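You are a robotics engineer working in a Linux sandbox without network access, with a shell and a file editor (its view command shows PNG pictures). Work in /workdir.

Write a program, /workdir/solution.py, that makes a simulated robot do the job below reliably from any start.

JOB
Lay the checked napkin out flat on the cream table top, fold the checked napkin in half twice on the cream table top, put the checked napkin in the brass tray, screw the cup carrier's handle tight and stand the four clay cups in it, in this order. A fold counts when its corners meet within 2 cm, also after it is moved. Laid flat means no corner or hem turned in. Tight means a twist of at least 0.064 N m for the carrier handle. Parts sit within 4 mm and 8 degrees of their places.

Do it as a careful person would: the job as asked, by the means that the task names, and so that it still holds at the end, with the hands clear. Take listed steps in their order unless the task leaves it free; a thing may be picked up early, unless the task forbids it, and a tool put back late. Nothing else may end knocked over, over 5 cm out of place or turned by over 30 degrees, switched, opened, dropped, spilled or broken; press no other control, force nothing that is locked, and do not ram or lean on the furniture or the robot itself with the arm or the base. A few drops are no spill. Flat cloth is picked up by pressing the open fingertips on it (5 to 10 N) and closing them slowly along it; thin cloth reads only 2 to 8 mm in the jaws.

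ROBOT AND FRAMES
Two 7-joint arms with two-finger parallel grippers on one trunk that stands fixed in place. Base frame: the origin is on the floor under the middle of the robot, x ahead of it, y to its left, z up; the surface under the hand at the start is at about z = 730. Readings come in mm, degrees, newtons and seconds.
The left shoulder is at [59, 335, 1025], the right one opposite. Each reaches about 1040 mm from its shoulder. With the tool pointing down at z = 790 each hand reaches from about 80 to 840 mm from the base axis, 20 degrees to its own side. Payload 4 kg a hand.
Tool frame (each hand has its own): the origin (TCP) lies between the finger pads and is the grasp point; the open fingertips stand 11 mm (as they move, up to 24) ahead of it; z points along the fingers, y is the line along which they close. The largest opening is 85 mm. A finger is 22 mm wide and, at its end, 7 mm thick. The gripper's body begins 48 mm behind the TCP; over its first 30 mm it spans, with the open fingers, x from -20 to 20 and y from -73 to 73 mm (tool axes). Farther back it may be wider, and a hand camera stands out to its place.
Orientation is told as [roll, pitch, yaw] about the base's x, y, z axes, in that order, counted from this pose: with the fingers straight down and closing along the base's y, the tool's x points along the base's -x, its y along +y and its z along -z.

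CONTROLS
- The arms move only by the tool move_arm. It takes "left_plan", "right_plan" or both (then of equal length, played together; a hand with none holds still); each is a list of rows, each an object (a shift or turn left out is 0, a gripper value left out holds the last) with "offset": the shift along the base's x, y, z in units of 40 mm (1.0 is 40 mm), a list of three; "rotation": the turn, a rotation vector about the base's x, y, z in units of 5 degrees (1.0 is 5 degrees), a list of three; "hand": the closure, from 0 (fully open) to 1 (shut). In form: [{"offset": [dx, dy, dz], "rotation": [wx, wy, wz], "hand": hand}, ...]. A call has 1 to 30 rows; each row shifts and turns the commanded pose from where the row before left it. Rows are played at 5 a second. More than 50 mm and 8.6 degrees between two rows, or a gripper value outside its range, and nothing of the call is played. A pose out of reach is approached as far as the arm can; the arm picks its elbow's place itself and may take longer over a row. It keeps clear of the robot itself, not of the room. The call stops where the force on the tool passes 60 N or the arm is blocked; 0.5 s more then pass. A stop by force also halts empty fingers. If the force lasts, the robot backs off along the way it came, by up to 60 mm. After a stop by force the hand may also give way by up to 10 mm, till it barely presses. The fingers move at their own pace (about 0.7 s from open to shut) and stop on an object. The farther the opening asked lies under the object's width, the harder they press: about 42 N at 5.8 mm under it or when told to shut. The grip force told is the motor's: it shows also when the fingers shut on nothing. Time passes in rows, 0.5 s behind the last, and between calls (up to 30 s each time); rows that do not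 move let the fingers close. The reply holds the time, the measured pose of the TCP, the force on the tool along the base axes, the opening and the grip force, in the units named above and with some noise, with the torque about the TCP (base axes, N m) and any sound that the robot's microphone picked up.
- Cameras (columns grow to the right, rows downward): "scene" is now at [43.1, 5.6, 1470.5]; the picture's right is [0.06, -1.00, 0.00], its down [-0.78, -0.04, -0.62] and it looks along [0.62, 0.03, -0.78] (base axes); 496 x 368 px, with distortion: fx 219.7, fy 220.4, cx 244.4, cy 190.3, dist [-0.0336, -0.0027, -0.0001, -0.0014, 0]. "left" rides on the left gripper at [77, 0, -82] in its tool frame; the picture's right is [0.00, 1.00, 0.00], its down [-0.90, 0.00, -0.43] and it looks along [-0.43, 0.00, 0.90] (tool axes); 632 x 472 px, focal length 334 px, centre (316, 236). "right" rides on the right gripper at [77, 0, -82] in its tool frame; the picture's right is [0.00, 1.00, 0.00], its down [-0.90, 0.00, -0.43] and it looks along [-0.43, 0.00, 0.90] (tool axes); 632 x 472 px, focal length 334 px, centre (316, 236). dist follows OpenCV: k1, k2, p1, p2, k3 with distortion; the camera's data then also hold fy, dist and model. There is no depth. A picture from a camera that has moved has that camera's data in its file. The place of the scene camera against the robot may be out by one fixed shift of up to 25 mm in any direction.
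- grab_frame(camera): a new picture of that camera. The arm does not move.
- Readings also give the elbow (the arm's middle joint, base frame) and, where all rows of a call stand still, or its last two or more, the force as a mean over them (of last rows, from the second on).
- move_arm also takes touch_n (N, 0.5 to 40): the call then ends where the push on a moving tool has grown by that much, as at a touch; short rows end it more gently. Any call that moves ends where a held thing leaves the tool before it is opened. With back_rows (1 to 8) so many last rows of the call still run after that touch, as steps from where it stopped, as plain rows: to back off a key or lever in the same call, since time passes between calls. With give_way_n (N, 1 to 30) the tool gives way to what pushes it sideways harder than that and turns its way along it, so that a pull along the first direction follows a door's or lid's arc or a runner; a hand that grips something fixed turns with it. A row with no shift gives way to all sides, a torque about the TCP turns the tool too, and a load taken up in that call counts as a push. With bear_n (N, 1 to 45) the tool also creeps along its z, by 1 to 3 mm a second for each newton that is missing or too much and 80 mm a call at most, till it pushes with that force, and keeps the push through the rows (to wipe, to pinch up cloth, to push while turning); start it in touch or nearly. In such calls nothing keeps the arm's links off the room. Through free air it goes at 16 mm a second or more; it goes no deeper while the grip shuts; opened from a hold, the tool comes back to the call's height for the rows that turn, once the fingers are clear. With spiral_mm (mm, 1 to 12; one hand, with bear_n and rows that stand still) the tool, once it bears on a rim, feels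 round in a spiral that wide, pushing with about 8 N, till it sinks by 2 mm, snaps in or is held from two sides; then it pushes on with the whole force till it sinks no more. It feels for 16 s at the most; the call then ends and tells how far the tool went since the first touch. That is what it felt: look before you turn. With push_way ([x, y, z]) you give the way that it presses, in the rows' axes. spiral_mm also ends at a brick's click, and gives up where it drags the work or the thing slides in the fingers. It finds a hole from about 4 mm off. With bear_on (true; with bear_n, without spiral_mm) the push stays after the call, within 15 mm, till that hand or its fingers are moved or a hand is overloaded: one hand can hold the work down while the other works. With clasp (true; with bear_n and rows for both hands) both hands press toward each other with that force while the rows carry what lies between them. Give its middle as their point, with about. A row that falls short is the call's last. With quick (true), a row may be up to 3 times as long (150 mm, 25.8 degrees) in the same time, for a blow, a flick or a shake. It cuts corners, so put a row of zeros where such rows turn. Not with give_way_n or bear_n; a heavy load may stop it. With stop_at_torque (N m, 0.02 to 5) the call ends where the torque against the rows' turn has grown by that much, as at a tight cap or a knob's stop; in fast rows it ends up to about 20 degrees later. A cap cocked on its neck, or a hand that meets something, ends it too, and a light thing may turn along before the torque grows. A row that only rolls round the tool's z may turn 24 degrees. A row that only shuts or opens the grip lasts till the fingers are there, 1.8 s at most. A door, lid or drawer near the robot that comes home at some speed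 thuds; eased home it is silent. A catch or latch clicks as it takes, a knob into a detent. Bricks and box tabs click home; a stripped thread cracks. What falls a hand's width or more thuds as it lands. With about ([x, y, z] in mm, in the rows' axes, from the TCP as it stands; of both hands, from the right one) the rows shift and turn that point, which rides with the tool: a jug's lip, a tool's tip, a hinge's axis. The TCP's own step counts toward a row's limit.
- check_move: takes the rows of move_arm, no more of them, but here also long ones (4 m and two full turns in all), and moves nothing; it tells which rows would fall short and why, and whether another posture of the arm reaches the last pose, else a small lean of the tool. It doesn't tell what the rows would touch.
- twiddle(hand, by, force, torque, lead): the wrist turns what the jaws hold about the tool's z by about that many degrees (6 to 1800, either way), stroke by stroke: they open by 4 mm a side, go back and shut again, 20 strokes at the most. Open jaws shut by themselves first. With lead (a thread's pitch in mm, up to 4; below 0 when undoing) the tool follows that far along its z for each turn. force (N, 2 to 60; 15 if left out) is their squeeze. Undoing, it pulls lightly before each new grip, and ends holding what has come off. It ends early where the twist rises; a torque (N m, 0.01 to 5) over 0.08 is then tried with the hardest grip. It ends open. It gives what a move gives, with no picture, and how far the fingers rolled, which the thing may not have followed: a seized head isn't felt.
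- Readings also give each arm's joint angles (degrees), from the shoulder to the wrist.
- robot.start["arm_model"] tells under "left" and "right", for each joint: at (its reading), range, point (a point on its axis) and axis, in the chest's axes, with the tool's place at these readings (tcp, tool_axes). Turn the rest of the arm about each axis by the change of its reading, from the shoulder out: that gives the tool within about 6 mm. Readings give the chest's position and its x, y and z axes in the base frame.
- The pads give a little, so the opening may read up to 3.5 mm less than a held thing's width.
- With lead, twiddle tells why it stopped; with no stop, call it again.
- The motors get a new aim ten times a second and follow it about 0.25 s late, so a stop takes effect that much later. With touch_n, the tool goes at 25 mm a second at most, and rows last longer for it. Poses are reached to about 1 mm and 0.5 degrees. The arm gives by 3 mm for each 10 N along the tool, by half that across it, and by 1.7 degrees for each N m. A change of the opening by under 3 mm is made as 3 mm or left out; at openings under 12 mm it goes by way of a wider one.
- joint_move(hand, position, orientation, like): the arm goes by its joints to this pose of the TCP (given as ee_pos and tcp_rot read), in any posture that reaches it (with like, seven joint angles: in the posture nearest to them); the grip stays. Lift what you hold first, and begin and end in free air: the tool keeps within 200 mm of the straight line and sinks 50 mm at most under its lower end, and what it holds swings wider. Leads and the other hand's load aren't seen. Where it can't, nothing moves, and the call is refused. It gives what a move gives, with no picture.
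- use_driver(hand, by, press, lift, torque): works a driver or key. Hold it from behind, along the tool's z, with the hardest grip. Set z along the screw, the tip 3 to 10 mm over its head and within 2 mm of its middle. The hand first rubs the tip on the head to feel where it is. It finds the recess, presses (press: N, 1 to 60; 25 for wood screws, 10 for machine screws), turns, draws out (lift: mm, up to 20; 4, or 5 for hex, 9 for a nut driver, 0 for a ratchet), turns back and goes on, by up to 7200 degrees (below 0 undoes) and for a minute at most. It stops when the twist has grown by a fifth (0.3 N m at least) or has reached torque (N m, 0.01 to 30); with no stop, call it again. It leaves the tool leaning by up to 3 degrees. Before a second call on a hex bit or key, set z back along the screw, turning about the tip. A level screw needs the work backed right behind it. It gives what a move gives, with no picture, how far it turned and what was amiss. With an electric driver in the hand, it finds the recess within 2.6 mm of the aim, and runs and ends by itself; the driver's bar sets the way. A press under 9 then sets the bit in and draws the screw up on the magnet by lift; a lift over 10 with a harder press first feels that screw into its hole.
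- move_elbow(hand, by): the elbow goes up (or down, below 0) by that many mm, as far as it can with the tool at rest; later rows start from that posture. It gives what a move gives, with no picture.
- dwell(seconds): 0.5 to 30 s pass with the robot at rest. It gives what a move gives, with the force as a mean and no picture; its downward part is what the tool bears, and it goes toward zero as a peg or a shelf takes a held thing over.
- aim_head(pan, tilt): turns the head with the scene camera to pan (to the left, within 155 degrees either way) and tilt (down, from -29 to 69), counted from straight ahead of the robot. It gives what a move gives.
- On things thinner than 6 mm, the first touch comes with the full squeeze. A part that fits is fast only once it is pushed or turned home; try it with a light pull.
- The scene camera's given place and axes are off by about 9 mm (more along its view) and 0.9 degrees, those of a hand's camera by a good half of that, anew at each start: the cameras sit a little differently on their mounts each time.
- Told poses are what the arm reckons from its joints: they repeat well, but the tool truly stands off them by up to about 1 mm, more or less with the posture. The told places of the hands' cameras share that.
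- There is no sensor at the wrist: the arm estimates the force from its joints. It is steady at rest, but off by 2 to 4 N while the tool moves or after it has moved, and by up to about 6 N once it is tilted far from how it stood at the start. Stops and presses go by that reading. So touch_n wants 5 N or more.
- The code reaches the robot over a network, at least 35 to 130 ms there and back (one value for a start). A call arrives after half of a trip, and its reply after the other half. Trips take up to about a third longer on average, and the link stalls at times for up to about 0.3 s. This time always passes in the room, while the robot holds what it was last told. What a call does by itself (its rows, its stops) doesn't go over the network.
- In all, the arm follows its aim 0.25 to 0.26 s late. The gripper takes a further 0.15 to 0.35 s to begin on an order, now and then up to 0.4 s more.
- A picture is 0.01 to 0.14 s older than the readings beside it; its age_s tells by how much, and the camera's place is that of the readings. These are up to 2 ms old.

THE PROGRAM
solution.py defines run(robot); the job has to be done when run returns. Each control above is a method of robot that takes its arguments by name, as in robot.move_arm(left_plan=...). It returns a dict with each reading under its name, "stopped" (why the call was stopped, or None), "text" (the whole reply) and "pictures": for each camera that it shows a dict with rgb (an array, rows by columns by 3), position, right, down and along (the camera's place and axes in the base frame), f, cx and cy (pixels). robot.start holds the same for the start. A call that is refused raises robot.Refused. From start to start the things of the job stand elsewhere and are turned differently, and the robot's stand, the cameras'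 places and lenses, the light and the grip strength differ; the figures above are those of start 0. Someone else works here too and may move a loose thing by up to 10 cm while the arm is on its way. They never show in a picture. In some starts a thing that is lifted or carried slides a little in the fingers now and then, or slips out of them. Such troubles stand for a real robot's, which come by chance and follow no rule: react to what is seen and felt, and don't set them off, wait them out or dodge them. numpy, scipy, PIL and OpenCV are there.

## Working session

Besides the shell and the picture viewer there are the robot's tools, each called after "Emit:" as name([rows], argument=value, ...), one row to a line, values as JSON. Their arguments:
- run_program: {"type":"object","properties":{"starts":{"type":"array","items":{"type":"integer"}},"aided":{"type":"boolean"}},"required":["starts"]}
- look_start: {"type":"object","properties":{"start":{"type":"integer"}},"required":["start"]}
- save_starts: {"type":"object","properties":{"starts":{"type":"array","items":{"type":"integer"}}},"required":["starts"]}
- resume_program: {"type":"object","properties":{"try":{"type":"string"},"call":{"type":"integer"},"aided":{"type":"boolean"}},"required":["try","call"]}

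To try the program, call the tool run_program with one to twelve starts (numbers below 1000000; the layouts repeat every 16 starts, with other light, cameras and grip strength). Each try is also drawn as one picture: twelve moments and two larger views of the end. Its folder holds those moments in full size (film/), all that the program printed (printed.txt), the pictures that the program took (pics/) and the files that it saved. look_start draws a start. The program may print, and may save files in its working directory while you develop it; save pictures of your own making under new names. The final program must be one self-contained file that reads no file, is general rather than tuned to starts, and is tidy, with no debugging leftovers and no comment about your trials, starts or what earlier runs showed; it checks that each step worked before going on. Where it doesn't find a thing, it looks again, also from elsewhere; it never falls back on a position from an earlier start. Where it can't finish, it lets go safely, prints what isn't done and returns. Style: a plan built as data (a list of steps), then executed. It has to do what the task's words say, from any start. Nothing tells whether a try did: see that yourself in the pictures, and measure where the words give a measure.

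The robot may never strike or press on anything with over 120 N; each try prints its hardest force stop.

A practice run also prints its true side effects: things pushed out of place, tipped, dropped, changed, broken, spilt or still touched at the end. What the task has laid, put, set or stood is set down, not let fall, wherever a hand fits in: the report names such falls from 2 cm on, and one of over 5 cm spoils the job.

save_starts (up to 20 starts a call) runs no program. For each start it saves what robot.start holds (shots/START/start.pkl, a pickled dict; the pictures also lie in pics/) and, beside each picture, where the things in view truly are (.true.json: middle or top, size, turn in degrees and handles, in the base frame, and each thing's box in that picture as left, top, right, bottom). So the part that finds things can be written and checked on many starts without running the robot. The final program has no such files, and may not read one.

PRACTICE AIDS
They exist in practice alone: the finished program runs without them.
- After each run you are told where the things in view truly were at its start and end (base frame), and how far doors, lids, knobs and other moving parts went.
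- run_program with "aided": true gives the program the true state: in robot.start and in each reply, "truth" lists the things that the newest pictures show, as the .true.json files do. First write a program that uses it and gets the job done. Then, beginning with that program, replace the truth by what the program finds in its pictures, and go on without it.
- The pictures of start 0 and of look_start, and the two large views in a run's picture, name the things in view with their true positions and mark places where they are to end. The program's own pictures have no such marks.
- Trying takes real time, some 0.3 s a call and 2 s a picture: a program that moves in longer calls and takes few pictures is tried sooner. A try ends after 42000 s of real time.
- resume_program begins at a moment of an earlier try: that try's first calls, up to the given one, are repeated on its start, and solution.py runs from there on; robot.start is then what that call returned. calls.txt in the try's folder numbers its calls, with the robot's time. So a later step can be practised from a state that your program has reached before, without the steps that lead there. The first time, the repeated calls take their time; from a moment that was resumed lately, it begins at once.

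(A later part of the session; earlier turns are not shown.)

Emit:
run_program(starts=[500,501,502,503,504,505,506,507,508,509], aided=true)

```text
start 500: the program ran to its end; ended at 289 s after 140 calls; force stops 0; side effects: none; picture: runs/087_start500/film.png
truly, at the start (base frame, mm): checked napkin middle [550.0, -5.0, 747.0], its own corners [[629.0, 82.0, 731.0], [522.0, 26.0, 731.0], [497.0, -113.0, 731.0], [602.0, -39.0, 743.0]], 17% lying open; cream table top top [620.0, 10.0, 730.0], turned -90.0 degrees; tea tray top [518.0, -330.0, 734.0], turned -90.0 degrees; cup carrier middle [406.0, 249.0, 753.0], turned -96.0 degrees; clay tea cup middle [560.0, 427.0, 762.0], turned -86.0 degrees; clay tea cup middle [587.0, 197.0, 762.0], turned 124.0 degrees; clay tea cup middle [575.0, 323.0, 762.0], turned -77.0 degrees; clay tea cup middle [670.0, 391.0, 762.0], turned 106.0 degrees; carrier handle middle [683.0, 272.0, 793.0], turned -74.0 degrees; brass tray middle [518.0, -330.0, 741.0], turned -90.0 degrees; carrier leaflet middle [819.0, 250.0, 863.0], turned -90.0 degrees
truly, at the end (base frame, mm): checked napkin middle [518.0, -87.0, 742.0], its own corners [[584.0, -197.0, 738.0], [614.0, -96.0, 731.0], [614.0, -83.0, 734.0], [583.0, -169.0, 731.0]], 26% lying open; cream table top top [620.0, 10.0, 730.0], turned -90.0 degrees; tea tray top [810.0, -333.0, 734.0], turned -90.0 degrees; cup carrier middle [406.0, 249.0, 753.0], turned -96.0 degrees; clay tea cup middle [560.0, 427.0, 762.0], turned -86.0 degrees; clay tea cup middle [587.0, 197.0, 762.0], turned 124.0 degrees; clay tea cup middle [575.0, 323.0, 762.0], turned -77.0 degrees; clay tea cup middle [670.0, 391.0, 762.0], turned 106.0 degrees; carrier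 handle middle [683.0, 272.0, 793.0], turned -74.0 degrees; carrier leaflet middle [819.0, 250.0, 863.0], turned -90.0 degrees
truly, parts that move: microwave turntable turns from 0 (shut) to 90 (open) degrees: 0 at the start, 0 to 0 on the way, 0 at the end; microwave door turns from 0 (shut) to 100 (open) degrees: 0 at the start, 0 to 0 on the way, 0 at the end
-2,-7,5],[12,-9,9],[-4,4,6],[-6,12,13]]
Could not put the napkin in the tray: its corners do not meet.
[107] nap 0.26 s[175,179,167,165] b[2,18,6,4] notch 19.7 box[175,181] | GAP 28 [[-2,-7,5],[12,-9,9],[-4,4,6],[-6,12,13]]
[109] nap 0.27 s[178,182,168,166] b[1,19,6,2] notch 19.3 box[177,184] | GAP 28 [[-2,-7,5],[12,-9,9],[-4,4,6],[-6,12,13]]
   scoop 40.8:1.9,40,5/1.5,40,5
   [116] held w1.9/1.5 gap 34 A[160,15,5] B[173,13,10] C[157,26,6] D[149,37,11]
   [119] laid w1.9/1.5 gap 115 A[148,3,1] B[179,-83,4] C[178,-70,6] D[149,28,7]
[122] nap 0.25 s[149,178,172,171] b[5,2,12,4] notch 6.1 box[181,183] | top-bot far[1,2][0,13,3] near[0,3][-1,28,-7] len 106/91
[130] nap 0.25 s[150,178,172,171] b[5,2,13,4] notch 6.0 box[181,184] | top-bot far[1,2][0,13,3] near[0,3][-1,28,-7] len 106/91
  SHORT by 220 ['left hand out of reach, approached as far as the arm can: row 8 (row 8: the arm would meet the other arm; short by 28.0 mm and 5.0 degrees)', "left joints allow a turn about the tool's z of: [30.0, -100.0]"] [[523.0, -24.0, 950.0], [467.0, -106.0, 1099.0]] [35.1, 37.4, -3.1, 66.9, 1.0, 71.9, -97.6]
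   pinch l[-58,-179] y270 l0 
Could not lay the napkin out flat: the left hand fell short of [560.0, -169.0, 790.0].
[134] nap 0.25 s[149,178,172,170] b[4,2,12,4] notch 5.8 box[180,184] | top-bot far[1,2][0,13,3] near[0,3][-1,28,-7] len 106/91
  SHORT by 220 ['left hand out of reach, approached as far as the arm can: row 8 (row 8: the arm would meet the other arm; short by 29.0 mm and 6.0 degrees)', "left joints allow a turn about the tool's z of: [30.0, -100.0]"] [[523.0, -22.0, 950.0], [466.0, -105.0, 1100.0]] [39.7, 37.2, 5.7, 67.1, -4.4, 72.1, -93.9]
   pinch l[-58,-179] y270 l0 
Could not lay the napkin out flat: the left hand fell short of [560.0, -169.0, 790.0].
[138] nap 0.25 s[149,178,172,170] b[5,2,12,4] notch 6.4 box[181,183] | top-bot far[1,2][0,13,3] near[0,3][-1,28,-7] len 106/91
  SHORT by 220 ['left hand out of reach, approached as far as the arm can: row 8 (row 8: the arm would meet the other arm; short by 29.0 mm and 6.0 degrees)', "left joints allow a turn about the tool's z of: [90.0, -100.0]"] [[522.0, -23.0, 950.0], [466.0, -105.0, 1100.0]] [44.8, 37.4, 15.3, 67.5, -10.6, 72.5, -89.7]
   pinch l[-58,-179] y270 l0 
Could not lay the napkin out flat: the left hand fell short of [560.0, -169.0, 790.0].
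Not done: lay the napkin out flat; fold the napkin in half; fold the napkin in half again; draw the tray up; put the napkin in the tray.
elbow room 92

start 501: the program ran to its end; ended at 208 s after 98 calls; force stops 0; side effects: none; picture: runs/087_start501/film.png
truly, at the start (base frame, mm): checked napkin middle [591.0, 26.0, 743.0], its own corners [[674.0, 103.0, 731.0], [572.0, 64.0, 730.0], [510.0, -72.0, 731.0], [663.0, 1.0, 731.0]], 19% lying open; cream table top top [670.0, 10.0, 730.0], turned -90.0 degrees; tea tray top [553.0, -305.0, 734.0], turned -97.0 degrees; cup carrier middle [472.0, 278.0, 753.0], turned -4.0 degrees; clay tea cup middle [576.0, 436.0, 762.0], turned -90.0 degrees; clay tea cup middle [611.0, 355.0, 762.0], turned -97.0 degrees; clay tea cup middle [716.0, 370.0, 762.0], turned 75.0 degrees; clay tea cup middle [613.0, 161.0, 762.0], turned 115.0 degrees; carrier handle middle [733.0, 250.0, 793.0], turned -86.0 degrees; brass tray middle [553.0, -305.0, 741.0], turned -97.0 degrees
truly, at the end (base frame, mm): checked napkin middle [540.0, -300.0, 739.0], its own corners [[613.0, -397.0, 740.0], [615.0, -387.0, 740.0], [611.0, -384.0, 736.0], [604.0, -381.0, 734.0]], 25% lying open; cream table top top [670.0, 10.0, 730.0], turned -90.0 degrees; tea tray top [555.0, -304.0, 734.0], turned -97.0 degrees; cup carrier middle [472.0, 278.0, 753.0], turned -4.0 degrees; clay tea cup middle [576.0, 436.0, 762.0], turned -90.0 degrees; clay tea cup middle [611.0, 355.0, 762.0], turned -97.0 degrees; clay tea cup middle [716.0, 370.0, 762.0], turned 75.0 degrees; clay tea cup middle [613.0, 161.0, 762.0], turned 115.0 degrees; carrier handle middle [733.0, 250.0, 793.0], turned -86.0 degrees; brass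 tray middle [555.0, -304.0, 741.0], turned -97.0 degrees; carrier leaflet middle [872.0, 225.0, 863.0], turned -90.0 degrees
truly, parts that move: microwave turntable turns from 0 (shut) to 90 (open) degrees: 0 at the start, 0 to 0 on the way, 0 at the end; microwave door turns from 0 (shut) to 100 (open) degrees: 0 at the start, 0 to 0 on the way, 0 at the end
[6] t=20 rt=62 done survey
[14] nap 0.18 s[119,174,94,220] b[25,6,6,8] notch 24.8 box[126,224] | 0.19
   pinch l[-24,86] y165 l12  r[-90,-80] y116 l0  47.4:2.7,11,8/2.3,7,6 49.6:2.1,40,0/2.1,40,0
   laid 1 332 rt909
[27] nap 0.42 s[105,381,198,288] b[16,20,7,1] | 0.44
   pinch l[-123,-23] y155 l0  r[-16,-302] y248 l0  76.2:1.7,40,6/2.1,40,8
   laid -1 295 rt1617
[38] nap 0.93 s[312,331,329,322] b[0,4,7,1] tips 457/448 | 0.94 diag 470/458 [[34,60,1],[-299,45,2],[-289,-281,12],[34,-269,2]]
   stroke (8.9,[135,-42]) [3.3,4.6]
[46] nap 0.96 s[325,334,329,325] b[1,4,4,0] tips 462/460 | 0.98 diag 473/469 [[34,59,1],[-301,49,2],[-292,-284,9],[39,-274,2]]
   stroke None [0.3,2.4]
[46] t=104 rt=1762 done lay_flat
   aim l[-0.9,6.0] at[2.0,-1.7,1.2] r[-1.2,-0.2] at[1.2,-0.5,1.5] [0.5,0.7]
   pinch l[-134,42] y271 l0  r[-127,-269] y271 l0  12.1:2.1,40,8/1.7,40,7
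[57] nap 0.48 s[334,158,331,162] b[5,2,1,0] | top-bot far[1,0][0,-3,1] near[2,3][4,-2,4] len 338/334
[57] t=125 rt=2020 done fold_first
   aim l[2.9,-3.2] at[1.4,-0.6,1.4] r[-1.9,-1.2] at[2.5,1.1,2.1] [-0.7,1.5]
   pinch l[-126,-12] y271 l0  r[-124,-139] y91 l0  32.9:2.1,39,8/2.3,40,9
   [64] held w2.1/2.3  A[-146,21,5] B[-152,18,1] C[151,21,4] D[150,25,5]
   [67] laid w2.1/2.3 gap 12 A[143,20,1] B[153,18,3] C[153,18,7] D[151,25,8]
[70] nap 0.25 s[166,165,169,162] b[1,1,1,2] notch 3.9 box[170,171] | GAP 12 [[-7,0,1],[3,-2,3],[3,-2,7],[1,5,8]]
[70] t=148 rt=2299 done fold_second
[78] nap 0.25 s[166,166,169,162] b[1,1,1,2] notch 3.3 box[169,172] | GAP 12 [[-7,0,1],[3,-2,3],[3,-2,7],[1,5,8]]
   scoop 80.0:4.4,5,4/4.8,12,5 82.2:2.3,40,1/2.7,40,2
   [86] held w2.3/2.7 gap 13 A[138,17,1] B[148,15,3] C[145,16,7] D[142,25,8]
   [89] laid w2.3/2.3 gap 20 A[130,14,4] B[138,16,6] C[142,18,9] D[142,29,9]
[92] nap 0.24 s[163,175,161,164] b[1,2,8,1] notch 4.4 box[165,176] | GAP 19 [[-7,-5,4],[0,-3,6],[4,-1,9],[3,10,10]]
[92] t=196 rt=3101 done put_in_tray
The job is done.
elbow room 97

start 502: the program ran to its end; ended at 352 s after 159 calls; force stops 0; side effects: none; picture: runs/087_start502/film.png
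truly, at the start (base frame, mm): checked napkin middle [600.0, 60.0, 744.0], its own corners [[685.0, 146.0, 731.0], [582.0, 100.0, 731.0], [510.0, -40.0, 731.0], [644.0, 30.0, 733.0]], 17% lying open; cream table top top [620.0, 60.0, 730.0], turned -90.0 degrees; tea tray top [544.0, -261.0, 734.0], turned -93.0 degrees; cup carrier middle [456.0, 259.0, 753.0], turned -174.0 degrees; clay tea cup middle [533.0, 439.0, 762.0], turned -114.0 degrees; clay tea cup middle [642.0, 255.0, 762.0], turned -108.0 degrees; clay tea cup middle [371.0, 427.0, 762.0], turned 178.0 degrees; clay tea cup middle [659.0, 364.0, 762.0], turned -91.0 degrees; carrier handle middle [588.0, 349.0, 793.0], turned -87.0 degrees; brass tray middle [544.0, -261.0, 741.0], turned -93.0 degrees; carrier leaflet middle [812.0, 274.0, 863.0], turned -87.0 degrees
truly, at the end (base frame, mm): checked napkin middle [529.0, -61.0, 733.0], its own corners [[603.0, -146.0, 744.0], [607.0, -143.0, 734.0], [606.0, -148.0, 735.0], [606.0, -148.0, 731.0]], 25% lying open; cream table top top [620.0, 60.0, 730.0], turned -90.0 degrees; tea tray top [784.0, -86.0, 734.0], turned -90.0 degrees; cup carrier middle [456.0, 259.0, 753.0], turned -174.0 degrees; clay tea cup middle [533.0, 439.0, 762.0], turned -114.0 degrees; clay tea cup middle [642.0, 255.0, 762.0], turned -108.0 degrees; clay tea cup middle [371.0, 427.0, 762.0], turned 178.0 degrees; clay tea cup middle [659.0, 364.0, 762.0], turned -91.0 degrees; carrier handle middle [588.0, 349.0, 793.0], turned -87.0 degrees; carrier leaflet middle [812.0, 274.0, 863.0], turned -87.0 degrees
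truly, parts that move: microwave door turns from 0 (shut) to 100 (open) degrees: 0 at the start, 0 to 0 on the way, 0 at the end
-255,-231,1],[38,-284,1]]
   pinch l[20,27] y228 l0  r[20,-269] y138 l0  34.2:2.0,29,7/2.0,6,8 36.4:2.0,29,8/1.5,29,0
   laid 1 295 rt2363
[63] nap 0.94 s[330,320,313,333] b[6,6,2,4] tips 464/449 | 0.94 diag 470/459 [[57,48,15],[-271,44,1],[-271,-289,5],[58,-276,2]]
   stroke (9.5,[137,-46]) [4.0,0.9]
[71] nap 0.97 s[333,330,325,331] b[3,5,1,3] tips 460/462 | 0.98 diag 472/472 [[60,50,9],[-275,48,1],[-271,-286,4],[63,-282,2]]
   stroke None [0.7,1.3]
[71] t=162 rt=2430 done lay_flat
   aim l[-3.0,5.4] at[0.2,-0.2,1.6] r[-0.7,-1.3] at[0.7,0.2,2.2] [1.0,-1.5]
   pinch l[-105,36] y271 l0  r[-102,-276] y271 l0  74.9:2.9,5,10/2.0,12,8 76.6:2.0,29,1/2.0,29,0
[83] nap 0.49 s[333,162,334,164] b[3,2,0,1] | top-bot far[1,0][-1,-3,6] near[2,3][0,0,7] len 336/335
[83] t=191 rt=2906 done fold_first
   aim l[-1.2,0.4] at[-0.2,-1.3,1.9] r[-1.8,-0.6] at[1.2,0.4,2.9] [-1.0,-2.1]
   pinch l[-122,-7] y270 l0  r[-121,-137] y90 l0  4.0:2.4,12,8/6.8,18,9 10.6:2.4,29,2/2.9,8,0 12.0:2.4,29,2/2.4,29,0
   [92] held w2.4/2.4  A[-151,20,8] B[-151,20,1] C[151,21,1] D[150,24,7]
   [95] laid w2.4/2.4 gap 12 A[143,25,1] B[148,22,4] C[150,25,5] D[149,27,11]
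[98] nap 0.25 s[167,165,169,167] b[1,1,1,3] notch 3.9 box[171,169] | GAP 13 [[-4,0,1],[0,-3,4],[2,0,5],[2,2,12]]
[98] t=227 rt=3834 done fold_second
[106] nap 0.25 s[167,164,169,168] b[1,1,0,4] notch 4.5 box[170,170] | GAP 13 [[-4,0,1],[0,-3,4],[2,0,5],[2,2,12]]
   scoop 57.4:5.5,6,5/7.7,18,4 59.2:2.4,29,8/7.3,20,2 61.1:2.4,29,8/7.3,21,3 63.1:2.4,28,8/7.7,19,4 65.4:2.4,29,8/7.3,23,3
Could not put the napkin in the tray: the jaws do not close on all its layers.
[121] nap 0.24 s[166,163,166,167] b[3,2,2,3] notch 6.0 box[170,167] | GAP 13 [[-2,0,1],[2,-2,4],[2,0,5],[0,3,13]]
[125] nap 0.25 s[166,164,168,167] b[1,1,1,3] notch 2.5 box[169,169] | GAP 13 [[-2,0,1],[2,-2,4],[2,0,5],[0,3,13]]
   scoop 94.0:4.0,8,4/7.9,12,5 96.3:2.4,29,6/7.7,17,1 97.9:2.4,29,6/7.3,19,0 99.5:2.4,29,6/6.8,29,0 1.4:2.4,29,6/6.8,28,1
Could not put the napkin in the tray: the jaws do not close on all its layers.
[140] nap 0.24 s[163,163,166,166] b[3,3,2,3] notch 5.4 box[167,168] | GAP 13 [[-1,0,1],[1,-2,4],[1,0,5],[-2,2,14]]
[144] nap 0.24 s[165,164,166,167] b[3,2,1,2] notch 4.2 box[168,168] | GAP 13 [[-1,0,1],[1,-2,4],[1,0,5],[-2,2,14]]
   scoop 30.0:6.8,10,3/6.8,28,4 32.2:2.9,12,3/6.8,29,1 33.6:2.4,29,2/7.3,22,1 39.6:2.4,29,2/7.7,11,1 41.8:2.4,29,2/6.8,29,1
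Could not put the napkin in the tray: the jaws do not close on all its layers.
dev time limit
elbow room 144

start 503: the program ran to its end; ended at 278 s after 134 calls; force stops 0; side effects: none; picture: runs/087_start503/film.png
truly, at the start (base frame, mm): checked napkin middle [562.0, 74.0, 745.0], its own corners [[593.0, 188.0, 731.0], [521.0, 92.0, 730.0], [551.0, -58.0, 731.0], [628.0, 104.0, 731.0]], 20% lying open; cream table top top [570.0, 60.0, 730.0], turned -90.0 degrees; tea tray top [485.0, -260.0, 734.0], turned -94.0 degrees; cup carrier middle [359.0, 347.0, 753.0], turned -115.0 degrees; clay tea cup middle [578.0, 462.0, 762.0], turned 7.0 degrees; clay tea cup middle [513.0, 384.0, 762.0], turned -90.0 degrees; clay tea cup middle [532.0, 265.0, 762.0], turned -126.0 degrees; clay tea cup middle [452.0, 502.0, 762.0], turned 1.0 degrees; carrier handle middle [610.0, 270.0, 793.0], turned -100.0 degrees; brass tray middle [485.0, -260.0, 741.0], turned -94.0 degrees; carrier leaflet middle [758.0, 295.0, 863.0], turned -95.0 degrees
truly, at the end (base frame, mm): checked napkin middle [485.0, -255.0, 737.0], its own corners [[560.0, -345.0, 744.0], [569.0, -333.0, 735.0], [562.0, -346.0, 735.0], [551.0, -344.0, 735.0]], 25% lying open; cream table top top [570.0, 60.0, 730.0], turned -90.0 degrees; tea tray top [487.0, -257.0, 734.0], turned -93.0 degrees; cup carrier middle [359.0, 347.0, 753.0], turned -115.0 degrees; clay tea cup middle [578.0, 462.0, 762.0], turned 7.0 degrees; clay tea cup middle [513.0, 384.0, 762.0], turned -90.0 degrees; clay tea cup middle [532.0, 265.0, 762.0], turned -126.0 degrees; clay tea cup middle [452.0, 502.0, 762.0], turned 1.0 degrees; carrier handle middle [610.0, 270.0, 793.0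], turned -100.0 degrees; brass tray middle [487.0, -257.0, 741.0], turned -93.0 degrees; carrier leaflet middle [758.0, 296.0, 863.0], turned -95.0 degrees
truly, parts that move: microwave door turns from 0 (shut) to 100 (open) degrees: 0 at the start, 0 to 0 on the way, 0 at the end
2.0,36,3/2.0,36,0
   laid 1 331 rt887
[27] nap 0.34 s[124,438,215,194] b[10,44,32,2] notch 14.0 box[174,383] | 0.36
   pinch l[-111,-37] y158 l0  r[-2,-299] y242 l0  81.0:1.5,5,8/2.0,9,8 83.0:1.3,36,1/2.0,36,-1
   laid -1 296 rt1752
[40] nap 0.95 s[321,330,330,324] b[0,3,4,8] tips 469/443 | 0.96 diag 478/453 [[35,61,5],[-294,37,1],[-292,-287,5],[35,-274,2]]
   stroke (4.5,[-88,92]) [1.4,2.9]
[48] nap 0.96 s[325,328,329,328] b[1,3,1,9] tips 471/443 | 0.96 diag 479/453 [[34,61,6],[-292,40,1],[-293,-289,4],[35,-273,2]]
   stroke (14.9,[137,-43]) [2.0,0.8]
[56] nap 0.96 s[327,324,329,326] b[0,1,1,3] tips 457/465 | 0.96 diag 465/473 [[26,57,4],[-307,50,3],[-296,-279,4],[37,-275,2]]
   stroke (4.7,[-88,92]) [3.4]
[64] nap 0.96 s[328,329,327,324] b[1,2,0,1] tips 459/465 | 0.97 diag 467/473 [[25,60,4],[-307,50,3],[-296,-279,4],[37,-275,2]]
   stroke (4.7,[-88,92]) [0.5,3.3]
[72] nap 0.96 s[328,326,328,330] b[0,3,0,2] tips 459/466 | 0.97 diag 468/475 [[25,60,4],[-308,52,2],[-295,-282,3],[37,-275,2]]
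   stroke (6.2,[47,-133]) [1.2,1.0]
[80] nap 0.98 s[329,331,331,330] b[1,2,1,3] tips 466/463 | 0.99 diag 475/473 [[28,63,4],[-307,51,2],[-297,-283,3],[38,-273,2]]
[80] t=160 rt=2112 done lay_flat
   aim l[-3.2,2.0] at[1.2,-1.6,1.7] r[-2.4,-1.9] at[0.7,0.5,1.9] [-0.8,-1.7]
   pinch l[-139,46] y272 l0  r[-128,-267] y272 l0  72.8:2.0,36,9/2.0,7,9 74.6:2.0,36,9/2.0,35,-1
[92] nap 0.48 s[335,161,330,165] b[6,1,2,1] | top-bot far[1,0][0,-2,6] near[2,3][1,-3,2] len 337/336
[92] t=188 rt=2380 done fold_first
   aim l[-1.0,-5.9] at[0.8,-0.6,2.2] r[-1.3,-3.4] at[0.0,1.1,2.4] [-0.7,-1.7]
   pinch l[-122,-7] y269 l0  r[-124,-137] y89 l0  0.8:2.8,6,8/2.8,10,10 2.8:2.0,36,1/2.4,36,0
   [100] held w2.0/2.4  A[-150,19,4] B[-151,16,1] C[156,17,1] D[153,22,7]
   [103] laid w2.0/2.4 gap 17 A[145,23,1] B[147,23,3] C[160,14,1] D[152,27,9]
[106] nap 0.26 s[173,163,171,169] b[1,7,1,5] notch 8.6 box[175,170] | GAP 17 [[-6,2,1],[-3,2,3],[9,-8,1],[1,4,10]]
[106] t=218 rt=3031 done fold_second
[114] nap 0.26 s[173,166,170,168] b[0,7,2,4] notch 8.4 box[175,170] | GAP 17 [[-6,2,1],[-3,2,3],[9,-8,1],[1,4,10]]
   scoop 49.0:4.3,8,4/6.4,16,3 52.2:2.4,36,6/2.4,36,6
   [122] held w2.4/2.4 gap 21 A[147,26,1] B[150,25,3] C[160,16,1] D[148,30,10]
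   [125] laid w2.0/2.4 gap 22 A[140,30,5] B[151,30,5] C[158,18,5] D[150,30,13]
[128] nap 0.25 s[170,164,166,168] b[7,6,1,3] notch 7.7 box[171,169] | GAP 22 [[-10,2,5],[1,4,5],[8,-10,5],[0,4,13]]
[128] t=266 rt=3855 done put_in_tray
The job is done.
elbow room 133

start 504: the program ran to its end; ended at 345 s after 161 calls; force stops 0; side effects: none; picture: runs/087_start504/film.png
truly, at the start (base frame, mm): checked napkin middle [649.0, 125.0, 745.0], its own corners [[698.0, 231.0, 731.0], [612.0, 155.0, 731.0], [624.0, -7.0, 731.0], [697.0, 106.0, 730.0]], 17% lying open; cream table top top [620.0, 110.0, 730.0], turned -90.0 degrees; tea tray top [592.0, -179.0, 734.0], turned -87.0 degrees; cup carrier middle [416.0, 447.0, 753.0], turned 73.0 degrees; clay tea cup middle [661.0, 404.0, 762.0], turned -86.0 degrees; clay tea cup middle [561.0, 418.0, 762.0], turned -88.0 degrees; clay tea cup middle [645.0, 257.0, 762.0], turned 23.0 degrees; clay tea cup middle [659.0, 512.0, 762.0], turned 65.0 degrees; carrier handle middle [574.0, 346.0, 793.0], turned -110.0 degrees; carrier leaflet middle [818.0, 340.0, 863.0], turned -91.0 degrees; brass tray middle [592.0, -179.0, 741.0], turned -87.0 degrees
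truly, at the end (base frame, mm): checked napkin middle [425.0, 33.0, 739.0], its own corners [[330.0, 153.0, 732.0], [477.0, 43.0, 730.0], [330.0, -156.0, 736.0], [373.0, 145.0, 733.0]], 44% lying open; cream table top top [620.0, 110.0, 730.0], turned -90.0 degrees; tea tray top [812.0, -233.0, 734.0], turned -90.0 degrees; cup carrier middle [416.0, 447.0, 753.0], turned 73.0 degrees; clay tea cup middle [661.0, 404.0, 762.0], turned -86.0 degrees; clay tea cup middle [561.0, 418.0, 762.0], turned -88.0 degrees; clay tea cup middle [645.0, 257.0, 762.0], turned 23.0 degrees; clay tea cup middle [659.0, 512.0, 762.0], turned 65.0 degrees; carrier handle middle [574.0, 346.0, 793.0], turned -110.0 degrees; carrier leaflet middle [818.0, 340.0, 863.0], turned -91.0 degrees
truly, parts that move: microwave door turns from 0 (shut) to 100 (open) degrees: 0 at the start, 0 to 0 on the way, 0 at the end
 s[325,330,328,325] b[3,1,5,1] tips 458/460 | 0.97 diag 470/471 [[-298,51,6],[37,46,1],[27,-288,6],[-302,-281,6]]
   stroke None [1.0,2.1]
[61] t=129 rt=2087 done lay_flat
   aim l[-1.9,2.1] at[0.8,-0.8,2.0] r[-1.6,-2.5] at[0.5,0.6,1.9] [0.0,-0.4]
   pinch l[-129,37] y268 l0  r[-138,-273] y268 l0  41.2:2.8,5,10/2.1,13,7 42.9:1.6,40,1/1.6,40,2
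[73] nap 0.48 s[334,156,330,164] b[4,4,2,1] | top-bot far[0,1][-4,-1,2] near[3,2][-1,-5,9] len 336/333
[73] t=156 rt=2362 done fold_first
   aim l[0.5,-1.7] at[0.4,-1.2,2.6] r[-0.7,-2.9] at[2.0,1.1,2.6] [-0.4,0.1]
   pinch l[-123,-10] y269 l0  r[-125,-138] y89 l0  68.8:2.8,13,11/2.8,11,9 70.9:2.3,40,0/2.3,40,2
   [81] held w2.3/2.3  A[-149,24,12] B[-148,19,4] C[152,22,1] D[149,23,3]
   [84] laid w2.3/2.1 gap 19 A[143,30,1] B[150,17,5] C[154,17,9] D[148,26,8]
[87] nap 0.25 s[168,164,167,168] b[2,6,1,6] notch 9.6 box[172,170] | GAP 20 [[-6,8,1],[1,-5,4],[6,-6,9],[0,3,8]]
[87] t=186 rt=2959 done fold_second
[95] nap 0.25 s[168,165,166,169] b[1,6,1,6] notch 9.8 box[173,170] | GAP 20 [[-6,8,1],[1,-5,4],[6,-6,9],[0,3,8]]
   scoop 16.7:3.9,10,5/2.3,40,3 18.9:2.1,40,1/2.3,40,3
   [103] held w2.1/2.3 gap 19 A[140,33,1] B[148,20,5] C[152,20,9] D[140,34,6]
   [106] laid w2.1/2.3 gap 26 A[136,37,5] B[149,20,8] C[151,17,11] D[141,30,7]
[109] nap 0.25 s[174,167,163,172] b[3,13,1,8] notch 17.3 box[174,173] | GAP 27 [[-9,11,5],[5,-6,8],[7,-10,11],[-4,4,7]]
Could not put the napkin in the tray: its corners do not meet.
[112] nap 0.25 s[173,166,165,172] b[4,13,2,8] notch 18.0 box[173,174] | GAP 27 [[-9,11,5],[5,-6,8],[7,-10,11],[-4,4,7]]
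[114] nap 0.26 s[176,169,166,173] b[3,12,2,7] notch 17.3 box[177,175] | GAP 27 [[-9,11,5],[5,-6,8],[7,-10,11],[-4,4,7]]
   scoop 50.3:2.1,40,3/1.6,40,6
   [121] held w2.1/1.6 gap 28 A[156,34,5] B[168,16,8] C[169,10,11] D[158,25,7]
   [124] laid w2.1/1.6 gap 168 A[150,31,1] B[209,-110,5] C[212,-125,9] D[160,11,1]
[127] nap 0.32 s[234,228,183,177] b[8,71,15,9] notch 4.9 box[221,230] | top-bot far[0,3][-3,-14,-5] near[1,2][-10,-20,0] len 145/153
[135] nap 0.32 s[228,227,184,179] b[8,66,15,10] notch 7.2 box[221,231] | top-bot far[0,3][-3,-14,-5] near[1,2][-10,-20,0] len 145/153
   pinch l[7,-56] y10 l0  r[-174,-196] y227 l0  93.3:2.8,6,7/2.8,6,8 95.2:2.3,39,3/2.3,40,3
   laid 1 296 rt5110
[148] nap 0.24 s[149,306,61,329] b[1,5,3,27] notch 1.8 box[145,318] | 0.25
   pinch l[24,28] y138 l0  r[-76,-219] y203 l0  26.0:2.8,14,9/2.1,6,6 28.4:2.1,40,-1/1.6,39,2
   laid -1 256 rt5597
dev time limit
elbow room 110

start 505: the program ran to its end; ended at 290 s after 143 calls; force stops 0; side effects: none; picture: runs/087_start505/film.png
truly, at the start (base frame, mm): checked napkin middle [563.0, -7.0, 747.0], its own corners [[653.0, 74.0, 731.0], [541.0, 18.0, 731.0], [473.0, -99.0, 731.0], [600.0, -28.0, 743.0]], 17% lying open; cream table top top [620.0, 10.0, 730.0], turned -90.0 degrees; tea tray top [584.0, -310.0, 734.0], turned -92.0 degrees; cup carrier middle [439.0, 369.0, 753.0], turned 89.0 degrees; clay tea cup middle [656.0, 198.0, 762.0], turned 112.0 degrees; clay tea cup middle [397.0, 129.0, 762.0], turned -122.0 degrees; clay tea cup middle [622.0, 421.0, 762.0], turned -34.0 degrees; clay tea cup middle [596.0, 301.0, 762.0], turned -21.0 degrees; carrier handle middle [561.0, 209.0, 793.0], turned -86.0 degrees; brass tray middle [584.0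, -310.0, 741.0], turned -92.0 degrees; carrier leaflet middle [819.0, 250.0, 863.0], turned -90.0 degrees
truly, at the end (base frame, mm): checked napkin middle [523.0, -69.0, 737.0], its own corners [[579.0, -196.0, 745.0], [643.0, -27.0, 738.0], [655.0, -27.0, 732.0], [545.0, -168.0, 731.0]], 32% lying open; cream table top top [620.0, 10.0, 730.0], turned -90.0 degrees; tea tray top [811.0, -141.0, 734.0], turned -93.0 degrees; cup carrier middle [439.0, 369.0, 753.0], turned 89.0 degrees; clay tea cup middle [656.0, 198.0, 762.0], turned 112.0 degrees; clay tea cup middle [397.0, 129.0, 762.0], turned -122.0 degrees; clay tea cup middle [622.0, 421.0, 762.0], turned -34.0 degrees; clay tea cup middle [596.0, 301.0, 762.0], turned -21.0 degrees; carrier handle middle [561.0, 209.0, 793.0], turned -86.0 degrees; carrier leaflet middle [819.0, 250.0, 863.0], turned -90.0 degrees
truly, parts that move: microwave turntable turns from 0 (shut) to 90 (open) degrees: 0 at the start, 0 to 0 on the way, 0 at the end; microwave door turns from 0 (shut) to 100 (open) degrees: 0 at the start, 0 to 0 on the way, 0 at the end
30,324,332] b[6,5,0,1] tips 460/460 | 0.97 diag 470/465 [[26,65,9],[-303,60,8],[-304,-269,2],[28,-267,1]]
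   stroke None [1.5,2.0]
[66] t=146 rt=2171 done lay_flat
   aim l[-1.6,0.7] at[1.0,-1.6,2.4] r[-1.8,-2.9] at[0.9,1.0,1.9] [-0.1,-0.2]
   pinch l[-139,53] y270 l0  r[-137,-260] y270 l0  58.1:2.4,6,8/2.4,10,10 59.9:2.0,30,-1/2.0,30,1
[78] nap 0.48 s[334,161,334,159] b[5,1,0,4] | top-bot far[1,0][2,-3,6] near[2,3][0,-3,2] len 332/334
[78] t=174 rt=2475 done fold_first
   aim l[0.8,-8.1] at[2.4,-2.1,2.9] r[-0.5,-3.1] at[1.1,0.6,2.6] [0.3,-0.3]
   pinch l[-124,-8] y271 l0  r[-123,-135] y91 l0  86.4:4.1,7,8/2.7,10,9 88.3:2.4,30,0/2.4,30,1
   [86] held w2.4/2.4  A[-148,19,3] B[-152,15,1] C[151,18,6] D[151,23,12]
   [89] laid w2.4/2.4 gap 18 A[145,22,1] B[155,13,1] C[152,18,7] D[151,27,11]
[92] nap 0.25 s[168,167,169,161] b[1,2,5,4] notch 4.3 box[172,169] | GAP 18 [[-6,2,1],[4,-7,1],[1,-2,7],[0,7,12]]
[92] t=202 rt=3089 done fold_second
[100] nap 0.25 s[168,168,169,161] b[2,1,6,4] notch 3.4 box[172,169] | GAP 18 [[-6,2,1],[4,-7,1],[1,-2,7],[0,7,12]]
   scoop 28.4:3.1,30,6/6.5,18,6 30.7:3.1,30,6/2.4,30,6
   [108] held w3.1/2.4 gap 21 A[142,23,1] B[152,13,1] C[147,19,8] D[144,29,12]
   [111] laid w2.4/2.4 gap 46 A[114,1,5] B[160,5,5] C[145,13,11] D[138,30,16]
[114] nap 0.26 s[179,177,165,161] b[3,22,3,2] notch 20.5 box[176,178] | GAP 47 [[-26,-12,5],[21,-6,5],[7,0,11],[-1,18,17]]
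Could not put the napkin in the tray: its corners do not meet.
[117] nap 0.26 s[178,176,166,163] b[3,22,3,4] notch 21.2 box[176,177] | GAP 47 [[-26,-12,5],[21,-6,5],[7,0,11],[-1,18,17]]
[119] nap 0.26 s[181,179,168,163] b[2,21,3,2] notch 22.0 box[178,180] | GAP 47 [[-26,-12,5],[21,-6,5],[7,0,11],[-1,18,17]]
   scoop 61.0:1.7,30,4/1.7,30,6
   [126] held w1.7/1.7 gap 46 A[135,1,5] B[181,4,5] C[164,7,15] D[148,29,16]
   [129] laid w1.7/1.7 gap 184 A[110,3,1] B[220,-138,2] C[207,-138,9] D[145,30,15]
Could not make room for the napkin: zero-size array to reduction operation maximum which has no identity.
Could not make room for the napkin: zero-size array to reduction operation maximum which has no identity.
Could not make room for the napkin: zero-size array to reduction operation maximum which has no identity.
Could not make room for the napkin: zero-size array to reduction operation maximum which has no identity.
Not done: make room for the napkin; lay the napkin out flat; fold the napkin in half; fold the napkin in half again; draw the tray up; put the napkin in the tray.
elbow room 91

start 506: the program ran to its end; ended at 243 s after 111 calls; force stops 0; side effects: none; picture: runs/087_start506/film.png
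truly, at the start (base frame, mm): checked napkin middle [714.0, 108.0, 747.0], its own corners [[762.0, 208.0, 731.0], [676.0, 130.0, 731.0], [692.0, -19.0, 731.0], [771.0, 94.0, 731.0]], 17% lying open; cream table top top [720.0, 110.0, 730.0], turned -90.0 degrees; tea tray top [674.0, -184.0, 734.0], turned -95.0 degrees; cup carrier middle [520.0, 447.0, 753.0], turned -84.0 degrees; clay tea cup middle [667.0, 460.0, 762.0], turned -32.0 degrees; clay tea cup middle [638.0, 277.0, 762.0], turned 129.0 degrees; clay tea cup middle [691.0, 544.0, 762.0], turned 3.0 degrees; clay tea cup middle [769.0, 431.0, 762.0], turned -90.0 degrees; carrier handle middle [686.0, 376.0, 793.0], turned -61.0 degrees; brass tray middle [674.0, -184.0, 741.0], turned -95.0 degrees
truly, at the end (base frame, mm): checked napkin middle [679.0, -160.0, 743.0], its own corners [[743.0, -269.0, 735.0], [747.0, -165.0, 734.0], [750.0, -179.0, 735.0], [732.0, -258.0, 735.0]], 26% lying open; cream table top top [720.0, 110.0, 730.0], turned -90.0 degrees; tea tray top [674.0, -183.0, 734.0], turned -94.0 degrees; cup carrier middle [520.0, 447.0, 753.0], turned -84.0 degrees; clay tea cup middle [667.0, 460.0, 762.0], turned -32.0 degrees; clay tea cup middle [638.0, 277.0, 762.0], turned 129.0 degrees; clay tea cup middle [691.0, 544.0, 762.0], turned 3.0 degrees; clay tea cup middle [769.0, 431.0, 762.0], turned -90.0 degrees; carrier handle middle [686.0, 376.0, 793.0], turned -61.0 degrees; brass tray middle [674.0, -183.0, 741.0], turned -94.0 degrees; carrier leaflet middle [920.0, 338.0, 863.0], turned -88.0 degrees
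truly, parts that move: microwave door turns from 0 (shut) to 100 (open) degrees: 0 at the start, 0 to 0 on the way, 0 at the end; microwave turntable turns from 0 (shut) to 90 (open) degrees: 0 at the start, 0 to 0 on the way, 0 at the end
[8] t=23 rt=73 done survey
[16] nap 0.17 s[89,199,92,231] b[27,1,4,17] notch 11.6 box[102,227] | 0.17
   pinch l[26,82] y211 l0  r[20,-101] y146 l21  49.0:3.1,9,8/2.5,6,9 51.2:2.5,44,0/2.0,44,0
   laid 1 331 rt1072
[29] nap 0.39 s[97,427,230,232] b[15,21,31,3] | 0.41
   pinch l[-119,-28] y155 l0  r[-11,-307] y248 l0  83.8:2.0,6,7/2.0,8,8 86.4:1.7,40,-0/1.7,44,0
   laid -1 296 rt2065
[41] nap 0.95 s[321,327,327,324] b[0,5,7,1] tips 459/452 | 0.96 diag 470/463 [[32,55,1],[-300,43,3],[-293,-285,7],[35,-277,1]]
   stroke (4.5,[-89,91]) [1.6,3.1]
[49] nap 0.95 s[323,326,327,327] b[2,4,7,1] tips 460/455 | 0.96 diag 472/465 [[32,55,1],[-299,47,3],[-292,-288,5],[35,-277,1]]
   stroke (6.1,[136,-44]) [1.5,-0.3]
[57] nap 0.97 s[326,328,329,327] b[1,4,5,1] tips 460/462 | 0.98 diag 472/472 [[33,54,1],[-301,49,3],[-294,-286,5],[38,-280,1]]
   stroke None [0.4,-0.3]
[57] t=126 rt=2190 done lay_flat
   aim l[-3.1,0.8] at[2.1,-0.5,1.2] r[-2.2,-2.5] at[0.5,0.2,2.1] [-0.6,-1.5]
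   pinch l[-133,40] y271 l0  r[-128,-270] y271 l0  38.9:2.0,13,9/2.0,10,9 40.7:1.7,44,1/1.7,44,2
[69] nap 0.49 s[334,165,330,163] b[5,7,0,1] | top-bot far[1,0][-1,-2,0] near[2,3][4,-2,3] len 339/334
[69] t=155 rt=2488 done fold_first
   aim l[-0.4,-5.3] at[1.8,-0.9,1.6] r[-1.5,-3.7] at[3.0,1.4,2.3] [-0.3,-1.6]
   pinch l[-124,-7] y270 l0  r[-123,-137] y90 l0  67.4:2.8,14,8/2.8,10,8 69.4:2.5,44,-1/2.0,44,2
   [77] held w2.5/2.0  A[-149,20,4] B[-154,18,2] C[152,19,1] D[149,22,1]
   [80] laid w2.5/2.0 gap 15 A[142,24,1] B[155,17,3] C[152,21,4] D[147,26,3]
[83] nap 0.25 s[171,166,168,166] b[1,7,0,1] notch 10.8 box[172,169] | GAP 15 [[-7,2,1],[6,-5,3],[4,-1,4],[-2,3,3]]
[83] t=183 rt=3136 done fold_second
[91] nap 0.25 s[169,165,169,167] b[1,6,1,1] notch 10.9 box[172,169] | GAP 15 [[-7,2,1],[6,-5,3],[4,-1,4],[-2,3,3]]
   scoop 14.9:4.5,12,5/6.4,19,4 17.8:2.5,44,-0/2.0,41,8
   [99] held w2.5/2.0 gap 18 A[148,23,1] B[161,16,4] C[159,19,4] D[147,27,2]
   [102] laid w2.0/1.7 gap 102 A[136,16,5] B[151,-65,5] C[145,-78,4] D[148,24,5]
[105] nap 0.26 s[150,190,186,162] b[2,1,24,0] notch 5.3 box[186,185] | top-bot far[2,0][-2,-91,0] near[1,3][-9,-94,1] len 14/16
[105] t=232 rt=3958 done put_in_tray
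The job is done.
elbow room 123

start 507: the program ran to its end; ended at 300 s after 147 calls; force stops 0; side effects: none; picture: runs/087_start507/film.png
truly, at the start (base frame, mm): checked napkin middle [575.0, -41.0, 747.0], its own corners [[631.0, 60.0, 732.0], [563.0, 3.0, 731.0], [529.0, -154.0, 731.0], [625.0, -52.0, 730.0]], 16% lying open; cream table top top [670.0, 10.0, 730.0], turned -90.0 degrees; tea tray top [586.0, -285.0, 734.0], turned -94.0 degrees; cup carrier middle [461.0, 318.0, 753.0], turned -93.0 degrees; clay tea cup middle [603.0, 367.0, 762.0], turned -19.0 degrees; clay tea cup middle [527.0, 126.0, 762.0], turned 125.0 degrees; clay tea cup middle [691.0, 411.0, 762.0], turned -93.0 degrees; clay tea cup middle [608.0, 238.0, 762.0], turned -110.0 degrees; carrier handle middle [692.0, 230.0, 793.0], turned -94.0 degrees; brass tray middle [586.0, -285.0, 741.0], turned -94.0 degrees; carrier leaflet middle [874.0, 260.0, 863.0], turned -91.0 degrees
truly, at the end (base frame, mm): checked napkin middle [509.0, -114.0, 734.0], its own corners [[582.0, -208.0, 736.0], [586.0, -198.0, 732.0], [599.0, -187.0, 735.0], [583.0, -193.0, 731.0]], 26% lying open; cream table top top [670.0, 10.0, 730.0], turned -90.0 degrees; tea tray top [860.0, -332.0, 734.0], turned -90.0 degrees; cup carrier middle [461.0, 318.0, 753.0], turned -93.0 degrees; clay tea cup middle [603.0, 367.0, 762.0], turned -19.0 degrees; clay tea cup middle [527.0, 126.0, 762.0], turned 125.0 degrees; clay tea cup middle [691.0, 411.0, 762.0], turned -93.0 degrees; clay tea cup middle [608.0, 238.0, 762.0], turned -110.0 degrees; carrier handle middle [692.0, 230.0, 793.0], turned -94.0 degrees
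truly, parts that move: microwave turntable turns from 0 (shut) to 90 (open) degrees: 0 at the start, 0 to 0 on the way, 0 at the end; microwave door turns from 0 (shut) to 100 (open) degrees: 0 at the start, 0 to 0 on the way, 0 at the end
ch 13.2 box[172,174] | GAP 19 [[-6,-4,5],[10,-7,8],[-2,2,6],[-2,8,11]]
Could not put the napkin in the tray: its corners do not meet.
[114] nap 0.24 s[170,172,165,155] b[2,10,9,3] notch 13.1 box[172,173] | GAP 19 [[-6,-4,5],[10,-7,8],[-2,2,6],[-2,8,11]]
[116] nap 0.25 s[173,175,168,156] b[1,10,10,2] notch 12.3 box[174,176] | GAP 19 [[-6,-4,5],[10,-7,8],[-2,2,6],[-2,8,11]]
   scoop 50.0:2.1,42,4/2.3,42,4
   [123] held w2.1/2.3 gap 26 A[150,26,5] B[165,23,8] C[151,33,6] D[147,41,10]
   [126] laid w1.7/2.1 gap 27 A[148,31,1] B[164,25,5] C[151,36,2] D[147,46,6]
[129] nap 0.25 s[173,177,167,154] b[3,15,6,2] notch 18.8 box[176,178] | GAP 27 [[-4,-4,1],[12,-10,5],[-2,2,2],[-6,12,6]]
[137] nap 0.25 s[174,176,166,154] b[3,15,10,1] notch 18.4 box[176,177] | GAP 27 [[-4,-4,1],[12,-10,5],[-2,2,2],[-6,12,6]]
  SHORT by 241 ['left hand out of reach, approached as far as the arm can: row 7 (row 7: the arm would meet the other arm; short by 8.0 mm and 2.0 degrees)', "left joints allow a turn about the tool's z of: [300.0, -100.0]"] [[544.0, -9.0, 955.0], [516.0, -105.0, 1101.0]] [32.5, 37.5, -3.6, 66.0, 1.6, 71.4, -91.6]
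   pinch l[-93,-193] y270 l3 
Could not lay the napkin out flat: the left hand fell short of [575.0, -182.0, 790.0].
[141] nap 0.25 s[172,174,167,155] b[3,14,7,2] notch 19.2 box[177,177] | GAP 27 [[-4,-4,1],[12,-10,5],[-2,2,2],[-6,12,6]]
  SHORT by 239 ['left hand out of reach, approached as far as the arm can: row 7 (row 7: the arm would meet the other arm; short by 5.0 mm and 1.0 degrees)', "left joints allow a turn about the tool's z of: [300.0, -100.0]"] [[546.0, -11.0, 955.0], [516.0, -104.0, 1100.0]] [37.3, 37.4, 6.0, 65.9, -5.3, 71.4, -87.5]
   pinch l[-93,-192] y270 l3 
Could not lay the napkin out flat: the left hand fell short of [575.0, -181.0, 790.0].
[145] nap 0.25 s[174,178,166,154] b[3,15,8,0] notch 18.3 box[175,178] | GAP 27 [[-4,-4,1],[12,-10,5],[-2,2,2],[-6,12,6]]
  SHORT by 240 ['left hand out of reach, approached as far as the arm can: row 7 (row 7: the arm would meet the other arm; short by 7.0 mm and 1.0 degrees)', "left joints allow a turn about the tool's z of: [290.0, -100.0]"] [[546.0, -9.0, 955.0], [517.0, -103.0, 1100.0]] [38.0, 37.3, 7.5, 66.2, -6.2, 71.6, -86.4]
   pinch l[-93,-192] y270 l3 
Could not lay the napkin out flat: the left hand fell short of [575.0, -181.0, 790.0].
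Not done: lay the napkin out flat; fold the napkin in half; fold the napkin in half again; draw the tray up; put the napkin in the tray.
elbow room 77

start 508: the program ran to its end; ended at 356 s after 163 calls; force stops 0; side effects: none; picture: runs/087_start508/film.png
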